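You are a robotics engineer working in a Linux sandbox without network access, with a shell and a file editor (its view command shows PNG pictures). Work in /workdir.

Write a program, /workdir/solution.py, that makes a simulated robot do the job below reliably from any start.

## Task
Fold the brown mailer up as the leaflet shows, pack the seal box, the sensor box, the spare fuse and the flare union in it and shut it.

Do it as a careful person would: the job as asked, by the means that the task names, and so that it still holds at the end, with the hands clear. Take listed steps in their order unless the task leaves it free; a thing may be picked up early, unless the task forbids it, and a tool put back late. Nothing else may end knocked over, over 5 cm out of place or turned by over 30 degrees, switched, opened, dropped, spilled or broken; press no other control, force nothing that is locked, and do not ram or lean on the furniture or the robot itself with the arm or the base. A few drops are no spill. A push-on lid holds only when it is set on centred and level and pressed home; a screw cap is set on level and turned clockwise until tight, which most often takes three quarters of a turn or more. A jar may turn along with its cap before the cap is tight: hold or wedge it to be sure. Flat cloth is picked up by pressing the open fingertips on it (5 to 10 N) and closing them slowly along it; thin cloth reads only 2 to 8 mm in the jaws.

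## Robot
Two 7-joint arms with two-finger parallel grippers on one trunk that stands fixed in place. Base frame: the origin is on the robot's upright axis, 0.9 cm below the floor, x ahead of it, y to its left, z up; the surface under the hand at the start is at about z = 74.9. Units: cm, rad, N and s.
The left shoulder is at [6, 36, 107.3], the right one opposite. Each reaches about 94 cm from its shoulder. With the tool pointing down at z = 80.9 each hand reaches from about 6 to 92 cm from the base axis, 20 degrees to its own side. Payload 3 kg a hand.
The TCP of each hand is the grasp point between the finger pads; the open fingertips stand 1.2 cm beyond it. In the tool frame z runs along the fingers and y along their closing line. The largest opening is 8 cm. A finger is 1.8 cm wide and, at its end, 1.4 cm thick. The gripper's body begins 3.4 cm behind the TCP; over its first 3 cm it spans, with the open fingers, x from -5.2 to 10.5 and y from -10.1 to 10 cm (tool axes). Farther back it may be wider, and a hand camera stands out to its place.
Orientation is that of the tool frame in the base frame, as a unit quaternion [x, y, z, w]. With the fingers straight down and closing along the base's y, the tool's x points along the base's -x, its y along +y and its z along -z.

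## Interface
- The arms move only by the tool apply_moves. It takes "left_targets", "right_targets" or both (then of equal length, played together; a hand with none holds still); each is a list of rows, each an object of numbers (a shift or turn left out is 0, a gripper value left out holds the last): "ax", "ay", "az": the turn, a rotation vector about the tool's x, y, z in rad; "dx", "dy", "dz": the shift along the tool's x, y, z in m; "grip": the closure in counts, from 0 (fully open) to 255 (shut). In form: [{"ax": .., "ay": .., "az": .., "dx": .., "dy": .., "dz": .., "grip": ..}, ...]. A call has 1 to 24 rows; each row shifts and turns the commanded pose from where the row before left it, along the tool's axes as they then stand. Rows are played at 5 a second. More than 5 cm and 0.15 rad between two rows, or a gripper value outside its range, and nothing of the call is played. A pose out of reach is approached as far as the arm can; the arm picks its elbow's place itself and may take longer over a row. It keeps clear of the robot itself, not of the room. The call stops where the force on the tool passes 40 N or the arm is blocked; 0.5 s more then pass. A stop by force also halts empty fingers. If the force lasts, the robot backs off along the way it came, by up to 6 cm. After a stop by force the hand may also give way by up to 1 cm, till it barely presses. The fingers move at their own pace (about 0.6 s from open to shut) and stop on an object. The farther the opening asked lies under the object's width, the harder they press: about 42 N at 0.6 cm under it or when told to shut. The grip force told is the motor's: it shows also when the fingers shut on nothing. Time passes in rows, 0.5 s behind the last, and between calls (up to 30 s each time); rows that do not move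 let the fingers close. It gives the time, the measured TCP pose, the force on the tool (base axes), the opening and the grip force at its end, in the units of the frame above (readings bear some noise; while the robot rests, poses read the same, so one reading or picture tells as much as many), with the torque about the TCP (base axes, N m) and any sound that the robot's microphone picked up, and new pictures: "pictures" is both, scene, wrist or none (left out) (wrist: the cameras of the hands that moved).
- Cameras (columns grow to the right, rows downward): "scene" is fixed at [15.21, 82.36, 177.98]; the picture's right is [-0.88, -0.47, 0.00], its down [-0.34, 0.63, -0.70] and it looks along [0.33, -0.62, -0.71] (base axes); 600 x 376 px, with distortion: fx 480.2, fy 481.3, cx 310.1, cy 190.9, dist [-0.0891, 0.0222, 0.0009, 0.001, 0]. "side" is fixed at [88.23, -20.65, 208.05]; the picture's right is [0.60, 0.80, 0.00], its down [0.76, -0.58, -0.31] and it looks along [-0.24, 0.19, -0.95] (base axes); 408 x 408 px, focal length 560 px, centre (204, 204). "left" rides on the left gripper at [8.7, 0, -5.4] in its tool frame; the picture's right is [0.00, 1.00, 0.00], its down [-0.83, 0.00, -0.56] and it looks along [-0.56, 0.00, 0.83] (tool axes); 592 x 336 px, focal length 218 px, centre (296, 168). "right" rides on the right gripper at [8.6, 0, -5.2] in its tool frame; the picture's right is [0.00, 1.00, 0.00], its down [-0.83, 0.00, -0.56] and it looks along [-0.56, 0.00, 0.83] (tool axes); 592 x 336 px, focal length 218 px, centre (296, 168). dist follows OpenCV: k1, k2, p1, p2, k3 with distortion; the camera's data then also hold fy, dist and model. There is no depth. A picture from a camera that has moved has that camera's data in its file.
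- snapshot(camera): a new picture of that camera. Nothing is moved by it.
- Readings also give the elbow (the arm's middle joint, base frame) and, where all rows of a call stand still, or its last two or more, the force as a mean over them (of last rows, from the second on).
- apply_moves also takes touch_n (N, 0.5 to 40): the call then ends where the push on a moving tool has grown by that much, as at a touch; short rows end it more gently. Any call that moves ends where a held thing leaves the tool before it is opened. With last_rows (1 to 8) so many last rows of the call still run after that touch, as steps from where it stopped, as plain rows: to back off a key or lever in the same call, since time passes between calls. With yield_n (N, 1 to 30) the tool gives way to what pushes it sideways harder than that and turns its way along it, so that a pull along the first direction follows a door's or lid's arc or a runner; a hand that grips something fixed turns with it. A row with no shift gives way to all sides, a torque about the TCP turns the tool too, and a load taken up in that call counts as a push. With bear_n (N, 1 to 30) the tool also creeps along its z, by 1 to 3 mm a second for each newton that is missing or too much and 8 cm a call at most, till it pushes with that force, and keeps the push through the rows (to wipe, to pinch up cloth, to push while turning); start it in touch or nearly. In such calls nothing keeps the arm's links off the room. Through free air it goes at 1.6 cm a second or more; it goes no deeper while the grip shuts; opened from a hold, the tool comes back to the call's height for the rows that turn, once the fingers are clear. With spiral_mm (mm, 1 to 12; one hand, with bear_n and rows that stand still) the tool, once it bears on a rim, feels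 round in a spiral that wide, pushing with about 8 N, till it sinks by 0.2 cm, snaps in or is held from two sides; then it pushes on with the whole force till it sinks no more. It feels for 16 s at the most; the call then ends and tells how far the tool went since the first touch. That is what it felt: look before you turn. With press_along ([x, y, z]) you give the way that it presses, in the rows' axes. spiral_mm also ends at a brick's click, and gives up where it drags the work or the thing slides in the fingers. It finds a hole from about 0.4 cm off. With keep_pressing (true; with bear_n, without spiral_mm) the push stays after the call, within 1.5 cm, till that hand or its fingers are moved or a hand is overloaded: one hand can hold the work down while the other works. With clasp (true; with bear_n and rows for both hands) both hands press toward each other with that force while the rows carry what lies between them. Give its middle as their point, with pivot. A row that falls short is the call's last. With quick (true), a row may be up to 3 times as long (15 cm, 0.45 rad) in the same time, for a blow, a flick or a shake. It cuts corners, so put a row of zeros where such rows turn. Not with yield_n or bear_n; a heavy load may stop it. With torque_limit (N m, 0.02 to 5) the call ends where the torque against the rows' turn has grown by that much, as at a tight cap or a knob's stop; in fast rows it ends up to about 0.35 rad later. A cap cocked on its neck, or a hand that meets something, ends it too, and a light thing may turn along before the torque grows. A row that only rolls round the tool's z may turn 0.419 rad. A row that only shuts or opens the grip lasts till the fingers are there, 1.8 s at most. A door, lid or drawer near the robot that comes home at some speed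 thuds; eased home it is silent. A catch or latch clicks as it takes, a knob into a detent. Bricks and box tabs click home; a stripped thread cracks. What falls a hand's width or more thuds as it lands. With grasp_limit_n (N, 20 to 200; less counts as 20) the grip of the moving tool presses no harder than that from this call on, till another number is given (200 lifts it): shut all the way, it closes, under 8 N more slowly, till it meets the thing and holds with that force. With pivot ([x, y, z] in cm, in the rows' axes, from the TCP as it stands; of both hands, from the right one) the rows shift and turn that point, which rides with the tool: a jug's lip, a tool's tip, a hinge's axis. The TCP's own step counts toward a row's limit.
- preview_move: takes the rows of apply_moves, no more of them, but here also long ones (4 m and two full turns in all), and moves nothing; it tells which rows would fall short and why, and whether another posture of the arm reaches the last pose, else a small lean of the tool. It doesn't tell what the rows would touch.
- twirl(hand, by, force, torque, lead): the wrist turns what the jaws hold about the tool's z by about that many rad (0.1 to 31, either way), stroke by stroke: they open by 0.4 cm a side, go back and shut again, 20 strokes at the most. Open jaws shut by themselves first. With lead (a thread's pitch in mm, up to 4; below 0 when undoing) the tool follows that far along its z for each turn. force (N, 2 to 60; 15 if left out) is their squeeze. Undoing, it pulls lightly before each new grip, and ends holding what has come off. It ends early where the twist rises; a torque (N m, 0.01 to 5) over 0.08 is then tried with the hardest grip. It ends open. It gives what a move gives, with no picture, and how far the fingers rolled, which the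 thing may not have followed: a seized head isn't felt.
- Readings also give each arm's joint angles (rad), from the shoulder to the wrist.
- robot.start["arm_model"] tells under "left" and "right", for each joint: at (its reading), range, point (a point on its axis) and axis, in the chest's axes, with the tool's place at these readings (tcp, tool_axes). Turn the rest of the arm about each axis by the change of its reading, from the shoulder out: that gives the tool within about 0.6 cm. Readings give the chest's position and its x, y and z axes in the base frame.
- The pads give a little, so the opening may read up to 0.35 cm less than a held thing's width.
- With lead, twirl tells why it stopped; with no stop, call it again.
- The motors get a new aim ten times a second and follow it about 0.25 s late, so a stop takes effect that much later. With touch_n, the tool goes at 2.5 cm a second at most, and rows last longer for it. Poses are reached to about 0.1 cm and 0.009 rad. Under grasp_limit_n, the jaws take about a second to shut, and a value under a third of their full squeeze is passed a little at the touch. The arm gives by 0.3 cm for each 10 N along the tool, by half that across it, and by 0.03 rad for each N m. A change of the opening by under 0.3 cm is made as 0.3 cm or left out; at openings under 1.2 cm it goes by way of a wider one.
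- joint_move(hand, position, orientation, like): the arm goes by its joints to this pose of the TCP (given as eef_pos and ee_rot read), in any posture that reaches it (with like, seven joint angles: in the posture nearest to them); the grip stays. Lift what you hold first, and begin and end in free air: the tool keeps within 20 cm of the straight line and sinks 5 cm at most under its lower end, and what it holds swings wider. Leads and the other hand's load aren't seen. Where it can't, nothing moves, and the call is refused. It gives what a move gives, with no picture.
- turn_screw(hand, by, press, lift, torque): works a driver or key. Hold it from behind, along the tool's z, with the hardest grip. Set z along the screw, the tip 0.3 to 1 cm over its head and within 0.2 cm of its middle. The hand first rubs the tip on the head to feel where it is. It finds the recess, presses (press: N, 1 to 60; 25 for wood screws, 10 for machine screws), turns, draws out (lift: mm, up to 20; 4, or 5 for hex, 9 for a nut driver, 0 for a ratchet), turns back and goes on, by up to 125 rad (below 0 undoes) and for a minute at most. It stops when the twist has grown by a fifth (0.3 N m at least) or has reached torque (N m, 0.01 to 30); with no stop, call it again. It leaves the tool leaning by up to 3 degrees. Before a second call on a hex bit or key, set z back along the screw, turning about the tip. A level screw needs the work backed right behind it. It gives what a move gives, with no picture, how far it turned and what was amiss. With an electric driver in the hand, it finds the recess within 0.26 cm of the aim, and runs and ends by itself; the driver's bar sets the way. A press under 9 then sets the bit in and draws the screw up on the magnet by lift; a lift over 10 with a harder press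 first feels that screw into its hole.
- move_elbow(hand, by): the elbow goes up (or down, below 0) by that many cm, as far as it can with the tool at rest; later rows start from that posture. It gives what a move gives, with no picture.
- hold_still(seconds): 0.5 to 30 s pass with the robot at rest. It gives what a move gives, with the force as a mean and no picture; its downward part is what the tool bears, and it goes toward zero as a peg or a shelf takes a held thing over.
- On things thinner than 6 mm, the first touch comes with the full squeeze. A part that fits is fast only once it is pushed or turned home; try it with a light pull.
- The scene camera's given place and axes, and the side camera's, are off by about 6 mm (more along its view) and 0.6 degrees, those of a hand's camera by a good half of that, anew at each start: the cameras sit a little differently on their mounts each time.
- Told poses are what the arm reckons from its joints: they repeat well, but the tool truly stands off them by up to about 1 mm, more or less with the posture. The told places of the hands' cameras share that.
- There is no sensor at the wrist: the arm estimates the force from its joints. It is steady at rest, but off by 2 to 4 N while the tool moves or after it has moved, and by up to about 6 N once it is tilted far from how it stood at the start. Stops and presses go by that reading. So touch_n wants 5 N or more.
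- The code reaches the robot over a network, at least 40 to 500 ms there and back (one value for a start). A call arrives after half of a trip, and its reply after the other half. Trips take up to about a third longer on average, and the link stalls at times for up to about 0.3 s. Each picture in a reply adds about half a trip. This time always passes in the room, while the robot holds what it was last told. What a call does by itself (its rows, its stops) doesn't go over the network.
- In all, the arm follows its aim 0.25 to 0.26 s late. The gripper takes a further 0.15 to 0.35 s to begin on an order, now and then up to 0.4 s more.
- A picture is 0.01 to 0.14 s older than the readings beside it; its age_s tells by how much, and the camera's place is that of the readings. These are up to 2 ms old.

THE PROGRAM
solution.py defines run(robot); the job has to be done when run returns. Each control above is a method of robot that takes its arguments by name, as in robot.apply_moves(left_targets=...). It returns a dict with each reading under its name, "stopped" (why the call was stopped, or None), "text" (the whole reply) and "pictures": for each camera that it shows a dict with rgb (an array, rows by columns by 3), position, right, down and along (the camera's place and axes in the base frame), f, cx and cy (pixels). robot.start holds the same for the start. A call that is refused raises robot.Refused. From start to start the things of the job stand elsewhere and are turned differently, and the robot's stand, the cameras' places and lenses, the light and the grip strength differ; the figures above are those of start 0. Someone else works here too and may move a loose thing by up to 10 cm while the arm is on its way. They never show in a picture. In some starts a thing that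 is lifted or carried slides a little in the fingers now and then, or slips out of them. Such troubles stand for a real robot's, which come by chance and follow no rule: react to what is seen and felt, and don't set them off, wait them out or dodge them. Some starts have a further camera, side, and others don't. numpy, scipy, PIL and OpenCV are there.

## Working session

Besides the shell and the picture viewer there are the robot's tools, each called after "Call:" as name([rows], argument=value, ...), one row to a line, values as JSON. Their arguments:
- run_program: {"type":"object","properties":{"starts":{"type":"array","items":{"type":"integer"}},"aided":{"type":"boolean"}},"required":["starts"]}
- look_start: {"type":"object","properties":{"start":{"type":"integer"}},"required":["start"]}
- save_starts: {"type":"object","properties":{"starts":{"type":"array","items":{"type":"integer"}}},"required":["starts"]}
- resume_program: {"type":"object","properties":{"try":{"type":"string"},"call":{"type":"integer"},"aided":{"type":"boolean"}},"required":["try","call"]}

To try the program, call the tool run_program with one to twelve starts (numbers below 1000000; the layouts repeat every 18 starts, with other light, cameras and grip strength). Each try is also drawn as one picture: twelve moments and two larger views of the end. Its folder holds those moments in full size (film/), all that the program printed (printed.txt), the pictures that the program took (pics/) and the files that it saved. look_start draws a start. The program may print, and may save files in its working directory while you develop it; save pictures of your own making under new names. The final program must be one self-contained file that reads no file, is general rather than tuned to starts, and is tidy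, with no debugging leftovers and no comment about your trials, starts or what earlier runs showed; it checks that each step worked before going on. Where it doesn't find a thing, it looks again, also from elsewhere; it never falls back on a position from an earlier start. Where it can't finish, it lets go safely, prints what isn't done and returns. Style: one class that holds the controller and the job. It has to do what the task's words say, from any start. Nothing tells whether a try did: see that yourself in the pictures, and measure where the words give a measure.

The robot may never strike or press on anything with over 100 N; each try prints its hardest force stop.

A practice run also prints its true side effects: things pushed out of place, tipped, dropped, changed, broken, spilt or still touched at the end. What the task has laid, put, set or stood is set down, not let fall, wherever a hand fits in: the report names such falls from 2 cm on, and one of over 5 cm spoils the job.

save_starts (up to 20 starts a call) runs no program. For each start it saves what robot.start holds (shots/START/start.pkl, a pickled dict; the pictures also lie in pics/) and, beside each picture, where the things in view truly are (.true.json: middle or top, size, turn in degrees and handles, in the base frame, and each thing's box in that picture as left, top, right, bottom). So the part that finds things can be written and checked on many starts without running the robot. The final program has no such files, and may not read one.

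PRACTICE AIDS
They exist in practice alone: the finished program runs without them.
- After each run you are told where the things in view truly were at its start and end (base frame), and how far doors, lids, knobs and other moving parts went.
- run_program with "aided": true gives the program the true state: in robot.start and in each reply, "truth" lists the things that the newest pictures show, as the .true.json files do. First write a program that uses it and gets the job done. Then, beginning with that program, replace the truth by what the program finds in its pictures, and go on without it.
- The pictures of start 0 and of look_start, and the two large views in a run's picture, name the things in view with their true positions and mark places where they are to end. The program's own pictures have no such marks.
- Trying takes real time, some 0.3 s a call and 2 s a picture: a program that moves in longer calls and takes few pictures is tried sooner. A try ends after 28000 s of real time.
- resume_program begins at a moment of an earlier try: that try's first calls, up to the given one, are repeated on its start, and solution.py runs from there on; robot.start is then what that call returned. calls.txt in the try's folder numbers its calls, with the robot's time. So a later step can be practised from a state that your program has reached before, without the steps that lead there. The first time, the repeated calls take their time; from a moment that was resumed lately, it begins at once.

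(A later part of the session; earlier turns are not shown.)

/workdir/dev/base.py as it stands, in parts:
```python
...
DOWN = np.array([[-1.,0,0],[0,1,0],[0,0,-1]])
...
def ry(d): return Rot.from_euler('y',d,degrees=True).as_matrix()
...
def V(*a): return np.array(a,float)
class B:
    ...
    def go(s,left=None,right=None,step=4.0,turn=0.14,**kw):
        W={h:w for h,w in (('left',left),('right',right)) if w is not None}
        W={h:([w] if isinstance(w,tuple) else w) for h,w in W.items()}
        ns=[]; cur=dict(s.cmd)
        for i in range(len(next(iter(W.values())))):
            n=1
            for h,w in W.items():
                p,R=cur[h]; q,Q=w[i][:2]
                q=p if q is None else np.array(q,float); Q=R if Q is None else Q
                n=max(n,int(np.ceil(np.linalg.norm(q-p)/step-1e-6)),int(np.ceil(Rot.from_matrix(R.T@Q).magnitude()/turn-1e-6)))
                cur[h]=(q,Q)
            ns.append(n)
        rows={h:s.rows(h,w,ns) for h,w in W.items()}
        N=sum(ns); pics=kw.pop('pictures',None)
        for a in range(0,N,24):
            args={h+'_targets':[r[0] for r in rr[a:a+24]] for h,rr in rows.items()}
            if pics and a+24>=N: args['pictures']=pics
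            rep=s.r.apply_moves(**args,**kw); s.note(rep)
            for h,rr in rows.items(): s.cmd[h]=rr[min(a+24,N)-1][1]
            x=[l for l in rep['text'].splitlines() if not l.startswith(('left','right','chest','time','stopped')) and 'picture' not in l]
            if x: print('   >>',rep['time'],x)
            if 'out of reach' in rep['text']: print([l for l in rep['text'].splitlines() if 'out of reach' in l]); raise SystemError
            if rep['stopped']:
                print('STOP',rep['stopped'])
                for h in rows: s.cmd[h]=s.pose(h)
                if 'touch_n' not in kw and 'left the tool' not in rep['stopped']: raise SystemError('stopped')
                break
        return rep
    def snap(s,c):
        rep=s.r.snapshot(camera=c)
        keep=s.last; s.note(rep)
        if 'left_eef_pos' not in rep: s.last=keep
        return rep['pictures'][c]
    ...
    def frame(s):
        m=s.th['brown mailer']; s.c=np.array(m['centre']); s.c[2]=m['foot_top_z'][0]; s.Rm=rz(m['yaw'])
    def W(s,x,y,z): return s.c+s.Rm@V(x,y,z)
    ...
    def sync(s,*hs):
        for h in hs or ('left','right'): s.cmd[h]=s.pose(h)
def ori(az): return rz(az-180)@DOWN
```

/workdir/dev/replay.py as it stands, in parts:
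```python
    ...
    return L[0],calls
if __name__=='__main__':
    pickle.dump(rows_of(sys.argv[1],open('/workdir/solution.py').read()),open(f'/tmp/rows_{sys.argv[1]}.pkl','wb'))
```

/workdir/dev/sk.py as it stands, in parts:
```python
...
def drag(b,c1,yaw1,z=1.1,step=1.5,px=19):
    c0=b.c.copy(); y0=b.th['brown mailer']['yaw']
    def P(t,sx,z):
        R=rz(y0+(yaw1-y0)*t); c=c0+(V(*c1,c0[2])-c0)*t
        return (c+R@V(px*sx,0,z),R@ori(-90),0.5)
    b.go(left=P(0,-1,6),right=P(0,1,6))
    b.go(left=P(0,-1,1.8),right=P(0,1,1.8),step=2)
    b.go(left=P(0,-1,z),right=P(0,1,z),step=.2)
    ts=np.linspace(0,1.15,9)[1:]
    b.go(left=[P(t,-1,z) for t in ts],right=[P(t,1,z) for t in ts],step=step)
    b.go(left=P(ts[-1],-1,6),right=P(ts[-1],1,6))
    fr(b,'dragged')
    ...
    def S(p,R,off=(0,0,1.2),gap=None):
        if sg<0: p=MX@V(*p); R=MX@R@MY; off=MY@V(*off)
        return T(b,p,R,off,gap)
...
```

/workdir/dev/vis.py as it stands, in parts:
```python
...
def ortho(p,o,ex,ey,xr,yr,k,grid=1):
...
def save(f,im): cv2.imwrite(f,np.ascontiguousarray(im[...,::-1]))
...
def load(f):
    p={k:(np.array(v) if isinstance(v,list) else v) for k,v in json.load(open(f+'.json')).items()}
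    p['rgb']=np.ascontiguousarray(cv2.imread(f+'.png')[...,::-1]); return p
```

```bash
cd /workdir && grep -v "^enter\|^>>" runs/034_start3/printed.txt | head -34 | sed -E 's/ (lbe|lfe|liw|low|lwt|riw|row|rwt|rbe|rfe)=[0-9]+//g' | cut -c1-170
```

```text
begin [57.1, 2.0, 74.9] -90.0 0 bw=90 fw=90
pinch t 410.9 | l d[ 0.03 -0.02  0.03] F[-1.2  0.4  1.9] g4.04 | r d[ 0.19  0.03 -0.25] F[ 0.   0.9 -0.1] g0.29 []
carried [54.0, 2.0, 74.9] -90.0 0 bw=90 fw=90
wing [54.0, 2.0, 74.9] -90.0 0 bw=90 fw=90
wing [54.0, 2.0, 75.0] -90.0 1 bw=91 fw=91 llw=20
wing [54.0, 1.9, 75.1] -90.0 1 fw=91 llw=54
wing [54.1, 1.9, 74.9] -90.0 0 fw=90 llw=90
wing [54.1, 1.9, 74.9] -90.0 0 fw=90 llw=135
sq t 436.8 | l d[0.04 0.06 0.03] F[-3.5  0.4  2. ] g0.57 | r d[0.21 0.12 0.15] F[ 1.3 -1.8  8.9] g0.29 []
sq [54.0, 2.0, 74.9] -90.0 0 fw=90 llw=172
wing rel [54.0, 1.9, 74.9] -90.0 0 bw=90 fw=90
 [54.0, 1.9, 74.9] -90.0 0 llw=96
pinch t 459.8 | l d[-0.15  0.09 -0.22] F[-1.8 -0.3  1.3] g0.29 | r d[ 0.03 -0.01 -0.04] F[-0.6 -0.4  0. ] g2.98 []
wing [54.1, 1.9, 75.0] -90.0 0 bw=90 fw=90 llw=96 rlw=3
wing [54.1, 1.9, 75.1] -90.0 1 bw=91 fw=91 llw=96 l=4 rlw=21
wing [54.2, 2.0, 75.1] -89.0 2 bw=91 fw=91 llw=96 rlw=55
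wing [54.2, 2.0, 75.0] -89.0 1 bw=91 fw=90 llw=96 rlw=91
wing [54.2, 2.0, 74.9] -89.0 0 bw=90 fw=90 rlw=134
sq t 483.0 | l d[-0.17  0.15  0.23] F[-3.8 -4.5 11.8] g0.29 | r d[0.   0.15 0.16] F[ 4.4  1.9 -0.4] g0.58 []
sq [54.1, 2.0, 75.0] -90.0 0 bw=91 fw=90 rlw=172
wing rel [54.2, 2.0, 74.9] -90.0 0 bw=90 fw=90 llw=96
 [54.2, 2.0, 74.9] -90.0 0 llw=96 rlw=96
brace t 505.7 | l d[-0.04 -0.02  0.57] F[-1.  -4.9 16.3] g6.97 | r d[-0.15  0.    0.04] F[ 0.3 -0.1 -0.7] g4.47 []
braced [54.2, 2.0, 74.9] -90.0 0 bw=90 fw=90 llw=96 rlw=96
pinch t 520.2 | l d[-0.14  0.04  0.49] F[-2.4 -5.5 15.9] g6.97 | r d[ 0.02  0.04 -0.11] F[-0.  -0.8 -0.5] g0.29 []
half t 523.5 | l d[-0.12  0.12  0.45] F[-1.5 -3.2 13.9] g6.97 | r d[ 0.03 -0.05  0.14] F[-1.8 -3.4  2.4] g0.29 []
half [54.4, 1.9, 74.9] -89.0 0 bw=86 fw=90 llw=96 l=-7 rlw=96 tf=42
full t 527.4 | l d[-0.12  0.13  0.44] F[-1.4 -3.3 14.1] g6.97 | r d[-0.01  0.03  0.31] F[-1.2 -1.8  6.8] g0.29 []
full [54.4, 1.9, 74.9] -89.0 0 bw=85 fw=90 llw=96 l=-21 rlw=96 tf=91
tuck rel [54.4, 1.9, 74.9] -89.0 0 bw=89 fw=90 llw=96 l=-10 rlw=96 tf=53
lean1 t 558.4 | l d[-0.14  0.17  0.39] F[-0.9  -0.08 12.9 ] g6.97 | r d[0.06 0.12 0.07] F[0.32 0.99 1.  ] g6.28 []
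lean1 [54.4, 1.9, 74.9] -89.0 0 bw=91 fw=90 llw=96 l=18 rlw=96 tf=63
lean2 t 561.0 | l d[-0.14  0.17  0.39] F[-1.   -0.08 13.2 ] g6.97 | r d[-0.06  0.12  0.11] F[-1.09  0.52  1.1 ] g6.28 []
lean2 [54.4, 1.9, 74.9] -89.0 0 bw=91 fw=90 llw=96 l=30 rlw=96 tf=68
```

View /workdir/runs/034_start3/film.png

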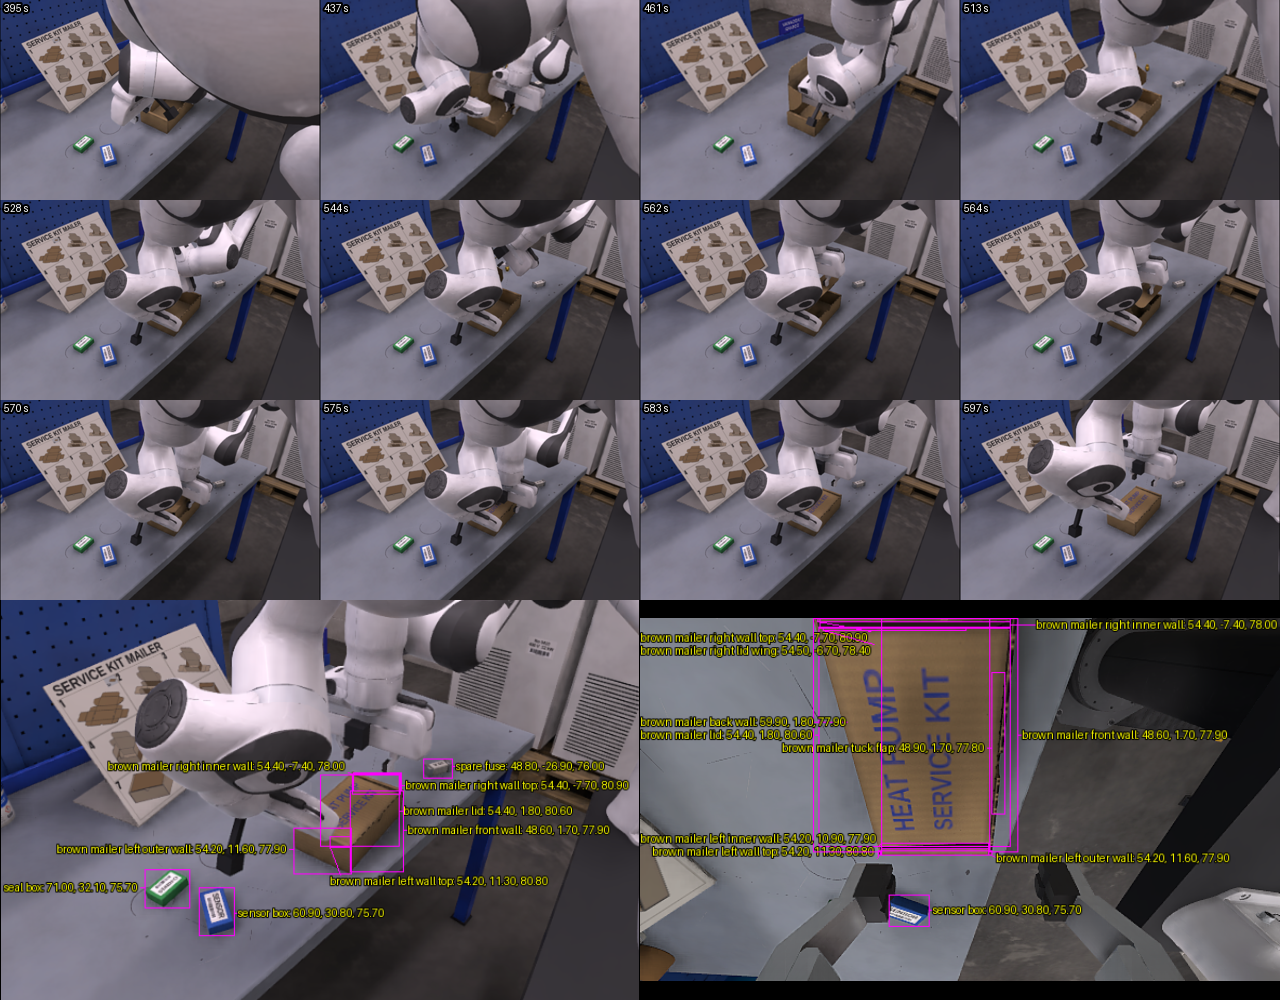

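```bash
cd /workdir && cat > dev/lay.py <<'EOF'
import json,glob,pickle,numpy as np,cv2
from vis import *
def truth(i):
    T={}
    for f in glob.glob(f'/workdir/shots/{i}/pics/*.true.json'):
        for t in json.load(open(f))['things']: T[t['name']]=t
    return T
if __name__=='__main__':
  ims=[]
  for i in range(18):
    T=truth(i); m=T['brown mailer']; S=pickle.load(open(f'/workdir/shots/{i}/start.pkl','rb'))
    print(i,m['centre'],m['yaw'],*[f"{n.split()[0]}({T[n]['centre'][0]:.0f},{T[n]['centre'][1]:.0f})" for n in ('seal box','sensor box','spare fuse','flare union') if n in T],'side' in S['pictures'],np.round(S['left_eef_pos']),np.round(S['right_eef_pos']),[n for n in T if 'mailer' not in n and n.split()[-1] not in('box','fuse','union')])
    p={k:(np.array(v) if isinstance(v,list) else v) for k,v in S['pictures']['scene'].items()}
    im=ortho(p,np.array([0,0,m['foot_top_z'][0]]),np.array([0,-1.,0]),np.array([1.,0,0]),(-80,80),(15,125),2.5,0)
    for y in range(-80,81,20): cv2.line(im,(int((y+80)*2.5),0),(int((y+80)*2.5),300),(255,255,0) if y==0 else (120,120,0),1)
    for x in range(20,125,20): cv2.line(im,(0,int((125-x)*2.5)),(400,int((125-x)*2.5)),(255,255,0) if x==60 else (120,120,0),1)
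    cv2.putText(im,str(i),(3,14),0,.5,(255,0,0),2); ims.append(im)
  ims+=[ims[0]*0]*2
  save('/workdir/v/a.png',np.vstack([np.hstack(ims[i:i+4]) for i in range(0,20,4)]))
EOF
cd dev; python lay.py
```

```text
0 [43.8, -5.4, 75.0] -80.0 seal(60,18) sensor(57,30) spare(64,-35) flare(61,-23) True [ 52.  15. 103.] [ 56. -22.  98.] []
1 [54.2, 0.3, 73.7] -102.0 seal(50,42) sensor(46,24) spare(40,-20) flare(63,-26) True [ 59.  22. 105.] [ 58. -23.  97.] []
2 [65.0, 10.3, 74.9] 62.0 seal(47,39) sensor(66,50) spare(65,-21) flare(43,-23) True [57. 38. 99.] [ 64. -20. 103.] []
3 [54.8, 4.7, 74.9] -79.0 seal(71,32) sensor(61,32) spare(49,-27) flare(68,-32) True [ 50.  21. 104.] [ 54. -20. 103.] []
4 [59.9, -0.9, 75.0] -132.0 seal(52,22) sensor(73,31) spare(40,-35) flare(54,-32) True [ 61.  22. 107.] [ 52. -20. 106.] []
5 [63.0, -6.2, 74.3] -131.0 seal(80,16) sensor(60,16) spare(55,-35) flare(71,-36) True [ 59.  13. 108.] [ 48. -24. 103.] []
6 [63.6, 25.7, 74.5] -142.0 seal(58,52) sensor(47,37) spare(55,-6) flare(77,-14) True [ 44.  38. 106.] [57. -3. 98.] []
7 [53.3, 0.7, 73.7] -75.0 seal(58,33) sensor(65,44) spare(67,-41) flare(60,-28) True [ 63.  30. 100.] [ 61. -31. 104.] []
8 [60.7, -16.4, 74.8] -119.0 seal(56,21) sensor(83,2) spare(65,-47) flare(62,-38) True [ 68.  12. 104.] [ 53. -39. 101.] []
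9 [68.0, 12.4, 74.0] 21.0 seal(66,47) sensor(84,34) spare(47,-29) flare(49,-13) True [ 46.  27. 104.] [ 62. -16. 106.] []
10 [65.9, 8.9, 73.7] 167.0 seal(79,24) sensor(70,34) spare(47,-17) flare(57,-35) True [ 53.  32. 108.] [ 59. -23. 104.] []
11 [52.0, 13.7, 74.0] -40.0 seal(58,48) sensor(67,47) spare(49,-14) flare(57,-8) True [ 48.  38. 106.] [67. -3. 97.] []
12 [59.4, 4.0, 73.4] 39.0 seal(39,42) sensor(57,41) spare(40,-28) flare(63,-18) True [57. 36. 99.] [ 60. -16. 100.] []
13 [58.5, 11.3, 73.8] 62.0 seal(58,36) sensor(39,39) spare(44,-10) flare(63,-12) True [ 50.  36. 101.] [ 60. -11. 102.] []
14 [67.0, -4.6, 75.1] -21.0 seal(62,34) sensor(77,30) spare(67,-32) flare(54,-28) True [ 54.  21. 107.] [ 56. -26. 101.] []
15 [55.8, 0.1, 73.3] -130.0 seal(57,27) sensor(77,28) spare(46,-31) flare(67,-38) True [ 59.  26. 106.] [ 50. -27.  99.] []
16 [57.0, 19.2, 73.7] -134.0 seal(46,38) sensor(42,49) spare(79,-9) flare(69,-10) True [ 46.  46. 100.] [ 48.  -8. 103.] []
17 [60.6, 22.9, 74.2] -161.0 seal(55,41) sensor(63,42) spare(57,-11) flare(81,2) True [ 44.  32. 105.] [ 68.  -5. 102.] []
```

View /workdir/v/a.png

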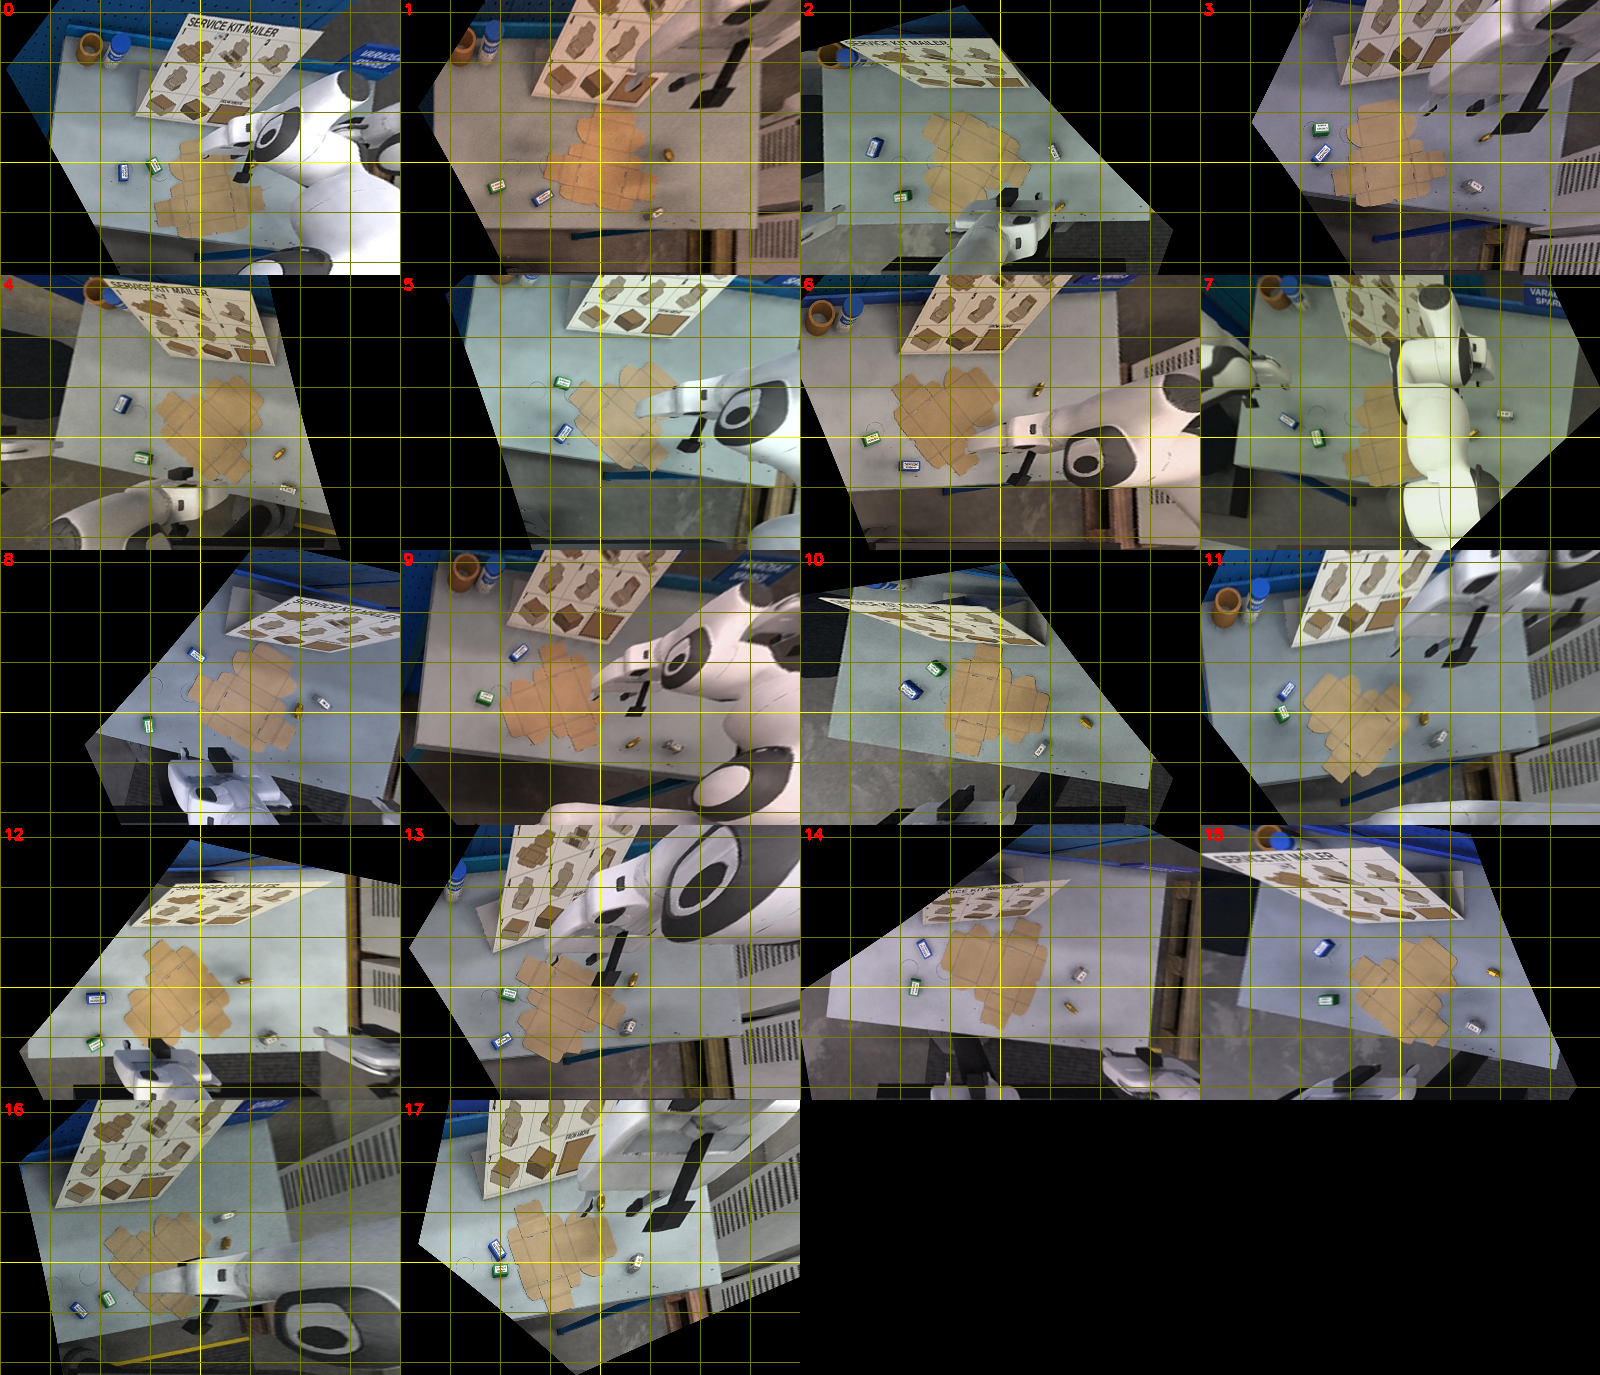

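```bash
cd /workdir && cat > dev/e12.py <<'EOF'
def run(robot):
    b=B(robot); b.frame()
    def pics():
        for h in ('left','right'): b.snap(h)
    R=ry(25)@DOWN
    b.go(left=(V(48,22,112),R,8),right=(V(48,-22,112),R,8)); pics()
    b.go(left=(V(66,30,109),R),right=(V(66,-30,109),R)); pics()
    c=b.W(0,6,0); c[0]=min(c[0],68)
    b.go(left=(c+V(-3,17,22),ori(110)),right=(c+V(-3,-17,22),ori(-110))); pics()
    def over(n):
        t=b.th[n]; a=(t['yaw']-90)%180+90
        return (V(*t['centre'][:2],b.c[2]+12),ori(a))
    for l,r in (('seal box','spare fuse'),('sensor box','flare union')):
        try:
            b.go(left=[(None,DOWN),over(l)],right=[(None,DOWN),over(r)])
        except SystemError: b.sync()
        pics()
    for r in b.log:
        for p in r.get('pictures',{}).values(): p.pop('rgb',None)
    b.save()
EOF
cat dev/base.py dev/e12.py > solution.py
```

```text
(no output)
```

Call:
run_program(starts=[0,1,2,4,5,6,8,9,10,13,16,17], aided=true)

```text
start 0: the program ran to its end; ended at 19 s after 15 calls; force stops 0; side effects: none; picture: runs/035_start0/film.png
truly, at the start (base frame, cm): brown mailer middle [43.8, -5.4, 75.0], turned -80.0 degrees; seal box middle [59.6, 18.1, 75.8], turned 28.0 degrees; brown mailer inside top [44.2, -5.3, 75.2], turned -80.0 degrees; sensor box middle [56.8, 30.5, 75.8], turned -178.0 degrees; spare fuse middle [64.4, -35.0, 76.1], turned -64.0 degrees; flare union middle [60.7, -22.6, 75.8], turned 119.0 degrees; brown mailer right back ear middle [54.2, -15.8, 75.0], turned to 0.0 degrees (shut 90.0, open 0.0); brown mailer right inner wall middle [47.1, -24.4, 75.0], turned to 0.0 degrees (shut 90.0, open 0.0); brown mailer right wall top middle [46.5, -21.3, 75.0], turned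 to 0.0 degrees (shut 90.0, open 0.0); brown mailer right outer wall middle [46.0, -18.0, 75.0], turned to -0.0 degrees (shut 90.0, open 0.0); brown mailer right lid wing middle [62.5, -13.2, 75.0], turned to 0.0 degrees (shut 90.0, open 0.0); brown mailer left back ear middle [50.1, 7.8, 75.0], turned to 0.0 degrees (shut 90.0, open 0.0); brown mailer back wall middle [52.3, -4.0, 75.0], turned to -0.0 degrees (shut 90.0, open 0.0); brown mailer left lid wing middle [58.9, 8.2, 75.0], turned to 0.0 degrees (shut 90.0, open 0.0); brown mailer right front ear middle [37.5, -18.6, 75.0], turned to -0.0 degrees (shut 90.0, open 0.0); brown mailer left inner wall middle [40.6, 13.6, 75.0], turned to 0.0 degrees (shut 90.0, open 0.0)
truly, at the end (base frame, cm): brown mailer middle [43.8, -5.4, 75.0], turned -80.0 degrees; seal box middle [59.6, 18.1, 75.8], turned 28.0 degrees; brown mailer inside top [44.2, -5.3, 75.2], turned -80.0 degrees; sensor box middle [56.8, 30.5, 75.8], turned -178.0 degrees; spare fuse middle [64.4, -35.0, 76.1], turned -64.0 degrees; flare union middle [60.7, -22.6, 75.8], turned 119.0 degrees; brown mailer right back ear middle [54.2, -15.8, 75.0], turned to 0.0 degrees (shut 90.0, open 0.0); brown mailer right lid wing middle [62.5, -13.2, 75.0], turned to 0.0 degrees (shut 90.0, open 0.0); brown mailer right inner wall middle [47.1, -24.4, 75.0], turned to 0.0 degrees (shut 90.0, open 0.0); brown mailer right wall top middle [46.5, -21.3, 75.0], turned to 0.0 degrees (shut 90.0, open 0.0); brown mailer right outer wall middle [46.0, -18.0, 75.0], turned to -0.0 degrees (shut 90.0, open 0.0); brown mailer lid middle [60.6, -2.5, 75.0], turned to -0.0 degrees (shut 90.0, open 0.0); brown mailer back wall middle [52.3, -4.0, 75.0], turned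 to -0.0 degrees (shut 90.0, open 0.0); brown mailer left lid wing middle [58.9, 8.2, 75.0], turned to 0.0 degrees (shut 90.0, open 0.0); brown mailer tuck flap middle [68.6, -1.2, 75.0], turned to -0.0 degrees (shut 90.0, open 0.0); brown mailer left inner wall middle [40.6, 13.6, 75.0], turned to 0.0 degrees (shut 90.0, open 0.0)
truly, parts that move: brown mailer right back ear turns from 90 (shut) to 0 (open) degrees: 0 at the start, 0 to 0 on the way, 0 at the end; brown mailer right inner wall turns from 90 (shut) to 0 (open) degrees: 0 at the start, 0 to 0 on the way, 0 at the end; brown mailer right wall top turns from 90 (shut) to 0 (open) degrees: 0 at the start, 0 to 0 on the way, 0 at the end; brown mailer right outer wall turns from 90 (shut) to 0 (open) degrees: -0 at the start, -0 to -0 on the way, -0 at the end; brown mailer right lid wing turns from 90 (shut) to 0 (open) degrees: 0 at the start, 0 to 0 on the way, 0 at the end; brown mailer left back ear turns from 90 (shut) to 0 (open) degrees: 0 at the start, 0 to 0 on the way, 0 at the end; brown mailer back wall turns from 90 (shut) to 0 (open) degrees: -0 at the start, -0 to -0 on the way, -0 at the end; brown mailer left lid wing turns from 90 (shut) to 0 (open) degrees: 0 at the start, 0 to 0 on the way, 0 at the end

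start 1: the program ran to its end; ended at 18 s after 15 calls; force stops 0; side effects: none; picture: runs/035_start1/film.png
truly, at the start (base frame, cm): brown mailer middle [54.2, 0.3, 73.7], turned -102.0 degrees; seal box middle [49.9, 41.9, 74.5], turned -70.0 degrees; brown mailer inside top [54.6, 0.3, 73.8], turned -102.0 degrees; sensor box middle [45.8, 23.8, 74.4], turned 123.0 degrees; spare fuse middle [39.8, -20.0, 74.7], turned -58.0 degrees; flare union middle [62.8, -25.7, 74.4], turned 22.0 degrees; brown mailer right inner wall middle [50.3, -18.6, 73.7], turned to 0.0 degrees (shut 90.0, open 0.0); brown mailer right back ear middle [60.1, -13.1, 73.7], turned to 0.0 degrees (shut 90.0, open 0.0); brown mailer right wall top middle [50.9, -15.4, 73.7], turned to 0.0 degrees (shut 90.0, open 0.0); brown mailer right outer wall middle [51.6, -12.2, 73.7], turned to -0.0 degrees (shut 90.0, open 0.0); brown mailer right lid wing middle [68.8, -13.8, 73.7], turned to 0.0 degrees (shut 90.0, open 0.0); brown mailer right front ear middle [43.5, -9.7, 73.7], turned to -0.0 degrees (shut 90.0, open 0.0); brown mailer left inner wall middle [58.2, 19.2, 73.7], turned to 0.0 degrees (shut 90.0, open 0.0); brown mailer left wall top middle [57.5, 16.1, 73.7], turned to 0.0 degrees (shut 90.0, open 0.0); brown mailer back wall middle [62.7, -1.4, 73.7], turned to -0.0 degrees (shut 90.0, open 0.0); brown mailer left outer wall middle [56.8, 12.9, 73.7], turned to -0.0 degrees (shut 90.0, open 0.0)
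truly, at the end (base frame, cm): brown mailer middle [54.2, 0.3, 73.7], turned -102.0 degrees; seal box middle [49.9, 41.9, 74.5], turned -70.0 degrees; brown mailer inside top [54.6, 0.3, 73.8], turned -102.0 degrees; sensor box middle [45.8, 23.8, 74.4], turned 123.0 degrees; spare fuse middle [39.8, -20.0, 74.7], turned -58.0 degrees; flare union middle [62.8, -25.7, 74.4], turned 22.0 degrees; brown mailer left front ear middle [48.4, 13.8, 73.7], turned to -0.0 degrees (shut 90.0, open 0.0); brown mailer right back ear middle [60.1, -13.1, 73.7], turned to 0.0 degrees (shut 90.0, open 0.0); brown mailer left inner wall middle [58.2, 19.2, 73.7], turned to 0.0 degrees (shut 90.0, open 0.0); brown mailer right lid wing middle [68.8, -13.8, 73.7], turned to 0.0 degrees (shut 90.0, open 0.0); brown mailer left wall top middle [57.5, 16.1, 73.7], turned to 0.0 degrees (shut 90.0, open 0.0); brown mailer right inner wall middle [50.3, -18.6, 73.7], turned to 0.0 degrees (shut 90.0, open 0.0); brown mailer left outer wall middle [56.8, 12.9, 73.7], turned to -0.0 degrees (shut 90.0, open 0.0); brown mailer right wall top middle [50.9, -15.4, 73.7], turned to 0.0 degrees (shut 90.0, open 0.0); brown mailer right outer wall middle [51.6, -12.2, 73.7], turned to -0.0 degrees (shut 90.0, open 0.0); brown mailer front wall middle [45.8, 2.1, 73.7], turned to 0.0 degrees (shut 90.0, open 0.0)
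truly, parts that move: brown mailer right inner wall turns from 90 (shut) to 0 (open) degrees: 0 at the start, 0 to 0 on the way, 0 at the end; brown mailer right back ear turns from 90 (shut) to 0 (open) degrees: 0 at the start, 0 to 0 on the way, 0 at the end; brown mailer right wall top turns from 90 (shut) to 0 (open) degrees: 0 at the start, 0 to 0 on the way, 0 at the end; brown mailer right outer wall turns from 90 (shut) to 0 (open) degrees: -0 at the start, -0 to -0 on the way, -0 at the end; brown mailer right lid wing turns from 90 (shut) to 0 (open) degrees: 0 at the start, 0 to 0 on the way, 0 at the end; brown mailer right front ear turns from 90 (shut) to 0 (open) degrees: -0 at the start, -0 to -0 on the way, -0 at the end; brown mailer left inner wall turns from 90 (shut) to 0 (open) degrees: 0 at the start, 0 to 0 on the way, 0 at the end; brown mailer left wall top turns from 90 (shut) to 0 (open) degrees: 0 at the start, 0 to 0 on the way, 0 at the end

start 2: the program ran to its end; ended at 22 s after 15 calls; force stops 0; side effects: none; picture: runs/035_start2/film.png
truly, at the start (base frame, cm): brown mailer middle [65.0, 10.3, 74.9], turned 62.0 degrees; seal box middle [47.2, 38.8, 75.7], turned -83.0 degrees; brown mailer inside top [64.6, 10.4, 75.1], turned 62.0 degrees; sensor box middle [66.3, 49.9, 75.7], turned -21.0 degrees; spare fuse middle [65.0, -21.3, 76.0], turned 27.0 degrees; flare union middle [42.9, -22.8, 75.7], turned -54.0 degrees; brown mailer right lid wing middle [54.8, 27.8, 74.9], turned to 0.0 degrees (shut 90.0, open 0.0); brown mailer right back ear middle [63.0, 24.8, 74.9], turned to 0.0 degrees (shut 90.0, open 0.0); brown mailer right inner wall middle [73.9, 27.4, 74.9], turned to 0.0 degrees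 (shut 90.0, open 0.0); brown mailer right wall top middle [72.4, 24.5, 74.9], turned to 0.0 degrees (shut 90.0, open 0.0); brown mailer right outer wall middle [70.9, 21.6, 74.9], turned to -0.0 degrees (shut 90.0, open 0.0); brown mailer left inner wall middle [56.0, -6.9, 74.9], turned to 0.0 degrees (shut 90.0, open 0.0); brown mailer lid middle [49.9, 18.2, 74.9], turned to -0.0 degrees (shut 90.0, open 0.0); brown mailer left front ear middle [66.9, -4.3, 74.9], turned to -0.0 degrees (shut 90.0, open 0.0); brown mailer tuck flap middle [42.7, 21.9, 74.9], turned to -0.0 degrees (shut 90.0, open 0.0); brown mailer left wall top middle [57.5, -4.0, 74.9], turned to 0.0 degrees (shut 90.0, open 0.0)
truly, at the end (base frame, cm): brown mailer middle [65.0, 10.3, 74.9], turned 62.0 degrees; seal box middle [47.2, 38.8, 75.7], turned -83.0 degrees; brown mailer inside top [64.6, 10.4, 75.1], turned 62.0 degrees; sensor box middle [66.3, 49.9, 75.7], turned -21.0 degrees; spare fuse middle [65.0, -21.3, 76.0], turned 27.0 degrees; flare union middle [42.9, -22.8, 75.7], turned -54.0 degrees; brown mailer left inner wall middle [56.0, -6.9, 74.9], turned to 0.0 degrees (shut 90.0, open 0.0); brown mailer left wall top middle [57.5, -4.0, 74.9], turned to 0.0 degrees (shut 90.0, open 0.0); brown mailer right inner wall middle [73.9, 27.4, 74.9], turned to 0.0 degrees (shut 90.0, open 0.0); brown mailer right lid wing middle [54.8, 27.8, 74.9], turned to 0.0 degrees (shut 90.0, open 0.0); brown mailer right back ear middle [63.0, 24.8, 74.9], turned to 0.0 degrees (shut 90.0, open 0.0); brown mailer right wall top middle [72.4, 24.5, 74.9], turned to 0.0 degrees (shut 90.0, open 0.0); brown mailer left outer wall middle [59.0, -1.1, 74.9], turned to -0.0 degrees (shut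 90.0, open 0.0); brown mailer left back ear middle [51.9, 3.6, 74.9], turned to 0.0 degrees (shut 90.0, open 0.0); brown mailer right outer wall middle [70.9, 21.6, 74.9], turned to -0.0 degrees (shut 90.0, open 0.0); brown mailer left front ear middle [66.9, -4.3, 74.9], turned to -0.0 degrees (shut 90.0, open 0.0)
truly, parts that move: brown mailer right lid wing turns from 90 (shut) to 0 (open) degrees: 0 at the start, 0 to 0 on the way, 0 at the end; brown mailer right back ear turns from 90 (shut) to 0 (open) degrees: 0 at the start, 0 to 0 on the way, 0 at the end; brown mailer right inner wall turns from 90 (shut) to 0 (open) degrees: 0 at the start, 0 to 0 on the way, 0 at the end; brown mailer right wall top turns from 90 (shut) to 0 (open) degrees: 0 at the start, 0 to 0 on the way, 0 at the end; brown mailer right outer wall turns from 90 (shut) to 0 (open) degrees: -0 at the start, -0 to -0 on the way, -0 at the end; brown mailer left inner wall turns from 90 (shut) to 0 (open) degrees: 0 at the start, 0 to 0 on the way, 0 at the end; brown mailer lid turns from 90 (shut) to 0 (open) degrees: -0 at the start, -0 to -0 on the way, -0 at the end; brown mailer left front ear turns from 90 (shut) to 0 (open) degrees: -0 at the start, -0 to -0 on the way, -0 at the end

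start 4: the program ran to its end; ended at 19 s after 15 calls; force stops 0; side effects: none; picture: runs/035_start4/film.png
truly, at the start (base frame, cm): brown mailer middle [59.9, -0.9, 75.0], turned -132.0 degrees; seal box middle [51.6, 22.5, 75.8], turned -101.0 degrees; brown mailer inside top [60.2, -1.1, 75.2], turned -132.0 degrees; sensor box middle [72.9, 31.1, 75.8], turned 154.0 degrees; spare fuse middle [40.5, -35.4, 76.1], turned 73.0 degrees; flare union middle [53.9, -31.5, 75.8], turned 133.0 degrees; brown mailer right inner wall middle [46.9, -15.1, 75.0], turned to 0.0 degrees (shut 90.0, open 0.0); brown mailer right wall top middle [49.1, -12.8, 75.0], turned to 0.0 degrees (shut 90.0, open 0.0); brown mailer right back ear middle [58.1, -15.4, 75.0], turned to 0.0 degrees (shut 90.0, open 0.0); brown mailer right outer wall middle [51.3, -10.3, 75.0], turned to -0.0 degrees (shut 90.0, open 0.0); brown mailer left front ear middle [61.8, 13.7, 75.0], turned to -0.0 degrees (shut 90.0, open 0.0); brown mailer right lid wing middle [65.3, -20.4, 75.0], turned to 0.0 degrees (shut 90.0, open 0.0); brown mailer left wall top middle [70.8, 11.0, 75.0], turned to 0.0 degrees (shut 90.0, open 0.0); brown mailer left inner wall middle [73.0, 13.4, 75.0], turned to 0.0 degrees (shut 90.0, open 0.0); brown mailer left outer wall middle [68.6, 8.6, 75.0], turned to -0.0 degrees (shut 90.0, open 0.0); brown mailer right front ear middle [45.6, -4.0, 75.0], turned to -0.0 degrees (shut 90.0, open 0.0)
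truly, at the end (base frame, cm): brown mailer middle [59.9, -0.9, 75.0], turned -132.0 degrees; seal box middle [51.6, 22.5, 75.8], turned -101.0 degrees; brown mailer inside top [60.2, -1.1, 75.2], turned -132.0 degrees; sensor box middle [72.9, 31.1, 75.8], turned 154.0 degrees; spare fuse middle [40.5, -35.4, 76.1], turned 73.0 degrees; flare union middle [53.9, -31.5, 75.8], turned 133.0 degrees; brown mailer right lid wing middle [65.3, -20.4, 75.0], turned to 0.0 degrees (shut 90.0, open 0.0); brown mailer right back ear middle [58.1, -15.4, 75.0], turned to 0.0 degrees (shut 90.0, open 0.0); brown mailer right inner wall middle [46.9, -15.1, 75.0], turned to 0.0 degrees (shut 90.0, open 0.0); brown mailer left inner wall middle [73.0, 13.4, 75.0], turned to 0.0 degrees (shut 90.0, open 0.0); brown mailer left wall top middle [70.8, 11.0, 75.0], turned to 0.0 degrees (shut 90.0, open 0.0); brown mailer left front ear middle [61.8, 13.7, 75.0], turned to -0.0 degrees (shut 90.0, open 0.0); brown mailer right outer wall middle [51.3, -10.3, 75.0], turned to -0.0 degrees (shut 90.0, open 0.0); brown mailer left outer wall middle [68.6, 8.6, 75.0], turned to -0.0 degrees (shut 90.0, open 0.0); brown mailer lid middle [72.5, -12.4, 75.0], turned to -0.0 degrees (shut 90.0, open 0.0); brown mailer back wall middle [66.3, -6.7, 75.0], turned to -0.0 degrees (shut 90.0, open 0.0)
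truly, parts that move: brown mailer right inner wall turns from 90 (shut) to 0 (open) degrees: 0 at the start, 0 to 0 on the way, 0 at the end; brown mailer right wall top turns from 90 (shut) to 0 (open) degrees: 0 at the start, 0 to 0 on the way, 0 at the end; brown mailer right back ear turns from 90 (shut) to 0 (open) degrees: 0 at the start, 0 to 0 on the way, 0 at the end; brown mailer right outer wall turns from 90 (shut) to 0 (open) degrees: -0 at the start, -0 to -0 on the way, -0 at the end; brown mailer left front ear turns from 90 (shut) to 0 (open) degrees: -0 at the start, -0 to -0 on the way, -0 at the end; brown mailer right lid wing turns from 90 (shut) to 0 (open) degrees: 0 at the start, 0 to 0 on the way, 0 at the end; brown mailer left wall top turns from 90 (shut) to 0 (open) degrees: 0 at the start, 0 to 0 on the way, 0 at the end; brown mailer left inner wall turns from 90 (shut) to 0 (open) degrees: 0 at the start, 0 to 0 on the way, 0 at the end

start 5: the program ran to its end; ended at 17 s after 15 calls; force stops 0; side effects: none; picture: runs/035_start5/film.png
truly, at the start (base frame, cm): brown mailer middle [63.0, -6.2, 74.3], turned -131.0 degrees; seal box middle [79.9, 16.4, 75.0], turned -108.0 degrees; brown mailer inside top [63.3, -6.5, 74.5], turned -131.0 degrees; sensor box middle [60.1, 16.1, 75.0], turned 144.0 degrees; spare fuse middle [54.9, -34.6, 75.4], turned -84.0 degrees; flare union middle [70.9, -35.7, 75.2], turned -146.0 degrees; brown mailer right inner wall middle [50.2, -20.7, 74.3], turned to 0.0 degrees (shut 90.0, open 0.0); brown mailer right wall top middle [52.3, -18.3, 74.3], turned to 0.0 degrees (shut 90.0, open 0.0); brown mailer right outer wall middle [54.5, -15.8, 74.3], turned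 to -0.0 degrees (shut 90.0, open 0.0); brown mailer right back ear middle [61.4, -20.8, 74.3], turned to 0.0 degrees (shut 90.0, open 0.0); brown mailer right front ear middle [48.7, -9.6, 74.3], turned to -0.0 degrees (shut 90.0, open 0.0); brown mailer left front ear middle [64.6, 8.4, 74.3], turned to -0.0 degrees (shut 90.0, open 0.0); brown mailer right lid wing middle [68.6, -25.7, 74.3], turned to 0.0 degrees (shut 90.0, open 0.0); brown mailer front wall middle [56.5, -0.5, 74.3], turned to 0.0 degrees (shut 90.0, open 0.0); brown mailer left outer wall middle [71.4, 3.4, 74.3], turned to -0.0 degrees (shut 90.0, open 0.0); brown mailer left wall top middle [73.6, 5.9, 74.3], turned to 0.0 degrees (shut 90.0, open 0.0)
truly, at the end (base frame, cm): brown mailer middle [63.0, -6.2, 74.3], turned -131.0 degrees; seal box middle [79.9, 16.4, 75.0], turned -108.0 degrees; brown mailer inside top [63.3, -6.5, 74.5], turned -131.0 degrees; sensor box middle [60.1, 16.1, 75.0], turned 144.0 degrees; spare fuse middle [54.9, -34.6, 75.4], turned -84.0 degrees; flare union middle [70.9, -35.7, 75.2], turned -146.0 degrees; brown mailer left front ear middle [64.6, 8.4, 74.3], turned to -0.0 degrees (shut 90.0, open 0.0); brown mailer right lid wing middle [68.6, -25.7, 74.3], turned to 0.0 degrees (shut 90.0, open 0.0); brown mailer left wall top middle [73.6, 5.9, 74.3], turned to 0.0 degrees (shut 90.0, open 0.0); brown mailer front wall middle [56.5, -0.5, 74.3], turned to 0.0 degrees (shut 90.0, open 0.0); brown mailer left outer wall middle [71.4, 3.4, 74.3], turned to -0.0 degrees (shut 90.0, open 0.0); brown mailer tuck flap middle [81.8, -22.8, 74.3], turned to -0.0 degrees (shut 90.0, open 0.0); brown mailer left inner wall middle [75.8, 8.3, 74.3], turned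 to 0.0 degrees (shut 90.0, open 0.0); brown mailer right back ear middle [61.4, -20.8, 74.3], turned to 0.0 degrees (shut 90.0, open 0.0); brown mailer lid middle [75.8, -17.5, 74.3], turned to -0.0 degrees (shut 90.0, open 0.0); brown mailer back wall middle [69.4, -11.9, 74.3], turned to -0.0 degrees (shut 90.0, open 0.0)
truly, parts that move: brown mailer right inner wall turns from 90 (shut) to 0 (open) degrees: 0 at the start, 0 to 0 on the way, 0 at the end; brown mailer right wall top turns from 90 (shut) to 0 (open) degrees: 0 at the start, 0 to 0 on the way, 0 at the end; brown mailer right outer wall turns from 90 (shut) to 0 (open) degrees: -0 at the start, -0 to -0 on the way, -0 at the end; brown mailer right back ear turns from 90 (shut) to 0 (open) degrees: 0 at the start, 0 to 0 on the way, 0 at the end; brown mailer right front ear turns from 90 (shut) to 0 (open) degrees: -0 at the start, -0 to -0 on the way, -0 at the end; brown mailer left front ear turns from 90 (shut) to 0 (open) degrees: -0 at the start, -0 to -0 on the way, -0 at the end; brown mailer right lid wing turns from 90 (shut) to 0 (open) degrees: 0 at the start, 0 to 0 on the way, 0 at the end; brown mailer front wall turns from 90 (shut) to 0 (open) degrees: 0 at the start, 0 to 0 on the way, 0 at the end

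start 6: the program ran to its end; ended at 21 s after 15 calls; force stops 0; side effects: none; picture: runs/035_start6/film.png
truly, at the start (base frame, cm): brown mailer middle [63.6, 25.7, 74.5], turned -142.0 degrees; seal box middle [57.7, 51.8, 75.2], turned 110.0 degrees; brown mailer inside top [63.9, 25.4, 74.6], turned -142.0 degrees; sensor box middle [47.0, 36.7, 75.2], turned -92.0 degrees; spare fuse middle [54.6, -5.7, 75.5], turned -119.0 degrees; flare union middle [77.0, -14.2, 75.3], turned 153.0 degrees; brown mailer right lid wing middle [65.7, 5.5, 74.5], turned to 0.0 degrees (shut 90.0, open 0.0); brown mailer right back ear middle [59.5, 11.6, 74.5], turned to 0.0 degrees (shut 90.0, open 0.0); brown mailer right inner wall middle [48.5, 13.7, 74.5], turned to 0.0 degrees (shut 90.0, open 0.0); brown mailer right wall top middle [51.0, 15.7, 74.5], turned to 0.0 degrees (shut 90.0, open 0.0); brown mailer right outer wall middle [53.6, 17.7, 74.5], turned to -0.0 degrees (shut 90.0, open 0.0); brown mailer lid middle [74.2, 12.3, 74.5], turned to -0.0 degrees (shut 90.0, open 0.0); brown mailer tuck flap middle [79.2, 6.0, 74.5], turned to -0.0 degrees (shut 90.0, open 0.0); brown mailer back wall middle [69.0, 18.9, 74.5], turned to -0.0 degrees (shut 90.0, open 0.0); brown mailer right front ear middle [49.0, 24.9, 74.5], turned to -0.0 degrees (shut 90.0, open 0.0); brown mailer front wall middle [58.3, 32.4, 74.5], turned to 0.0 degrees (shut 90.0, open 0.0)
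truly, at the end (base frame, cm): brown mailer middle [63.6, 25.7, 74.5], turned -142.0 degrees; seal box middle [57.7, 51.8, 75.2], turned 110.0 degrees; brown mailer inside top [63.9, 25.4, 74.6], turned -142.0 degrees; sensor box middle [47.0, 36.7, 75.2], turned -92.0 degrees; spare fuse middle [54.6, -5.7, 75.5], turned -119.0 degrees; flare union middle [77.0, -14.2, 75.3], turned 153.0 degrees; brown mailer right front ear middle [49.0, 24.9, 74.5], turned to -0.0 degrees (shut 90.0, open 0.0); brown mailer front wall middle [58.3, 32.4, 74.5], turned to 0.0 degrees (shut 90.0, open 0.0); brown mailer right outer wall middle [53.6, 17.7, 74.5], turned to -0.0 degrees (shut 90.0, open 0.0); brown mailer tuck flap middle [79.2, 6.0, 74.5], turned to -0.0 degrees (shut 90.0, open 0.0); brown mailer left front ear middle [67.8, 39.8, 74.5], turned to -0.0 degrees (shut 90.0, open 0.0); brown mailer right wall top middle [51.0, 15.7, 74.5], turned to 0.0 degrees (shut 90.0, open 0.0); brown mailer right lid wing middle [65.7, 5.5, 74.5], turned to 0.0 degrees (shut 90.0, open 0.0); brown mailer right inner wall middle [48.5, 13.7, 74.5], turned to 0.0 degrees (shut 90.0, open 0.0); brown mailer lid middle [74.2, 12.3, 74.5], turned to -0.0 degrees (shut 90.0, open 0.0); brown mailer left outer wall middle [73.7, 33.6, 74.5], turned to -0.0 degrees (shut 90.0, open 0.0)
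truly, parts that move: brown mailer right lid wing turns from 90 (shut) to 0 (open) degrees: 0 at the start, 0 to 0 on the way, 0 at the end; brown mailer right back ear turns from 90 (shut) to 0 (open) degrees: 0 at the start, 0 to 0 on the way, 0 at the end; brown mailer right inner wall turns from 90 (shut) to 0 (open) degrees: 0 at the start, 0 to 0 on the way, 0 at the end; brown mailer right wall top turns from 90 (shut) to 0 (open) degrees: 0 at the start, 0 to 0 on the way, 0 at the end; brown mailer right outer wall turns from 90 (shut) to 0 (open) degrees: -0 at the start, -0 to -0 on the way, -0 at the end; brown mailer lid turns from 90 (shut) to 0 (open) degrees: -0 at the start, -0 to -0 on the way, -0 at the end; brown mailer tuck flap turns from 90 (shut) to 0 (open) degrees: -0 at the start, -0 to -0 on the way, -0 at the end; brown mailer back wall turns from 90 (shut) to 0 (open) degrees: -0 at the start, -0 to -0 on the way, -0 at the end

start 8: the program ran to its end; ended at 17 s after 15 calls; force stops 0; side effects: none; picture: runs/035_start8/film.png
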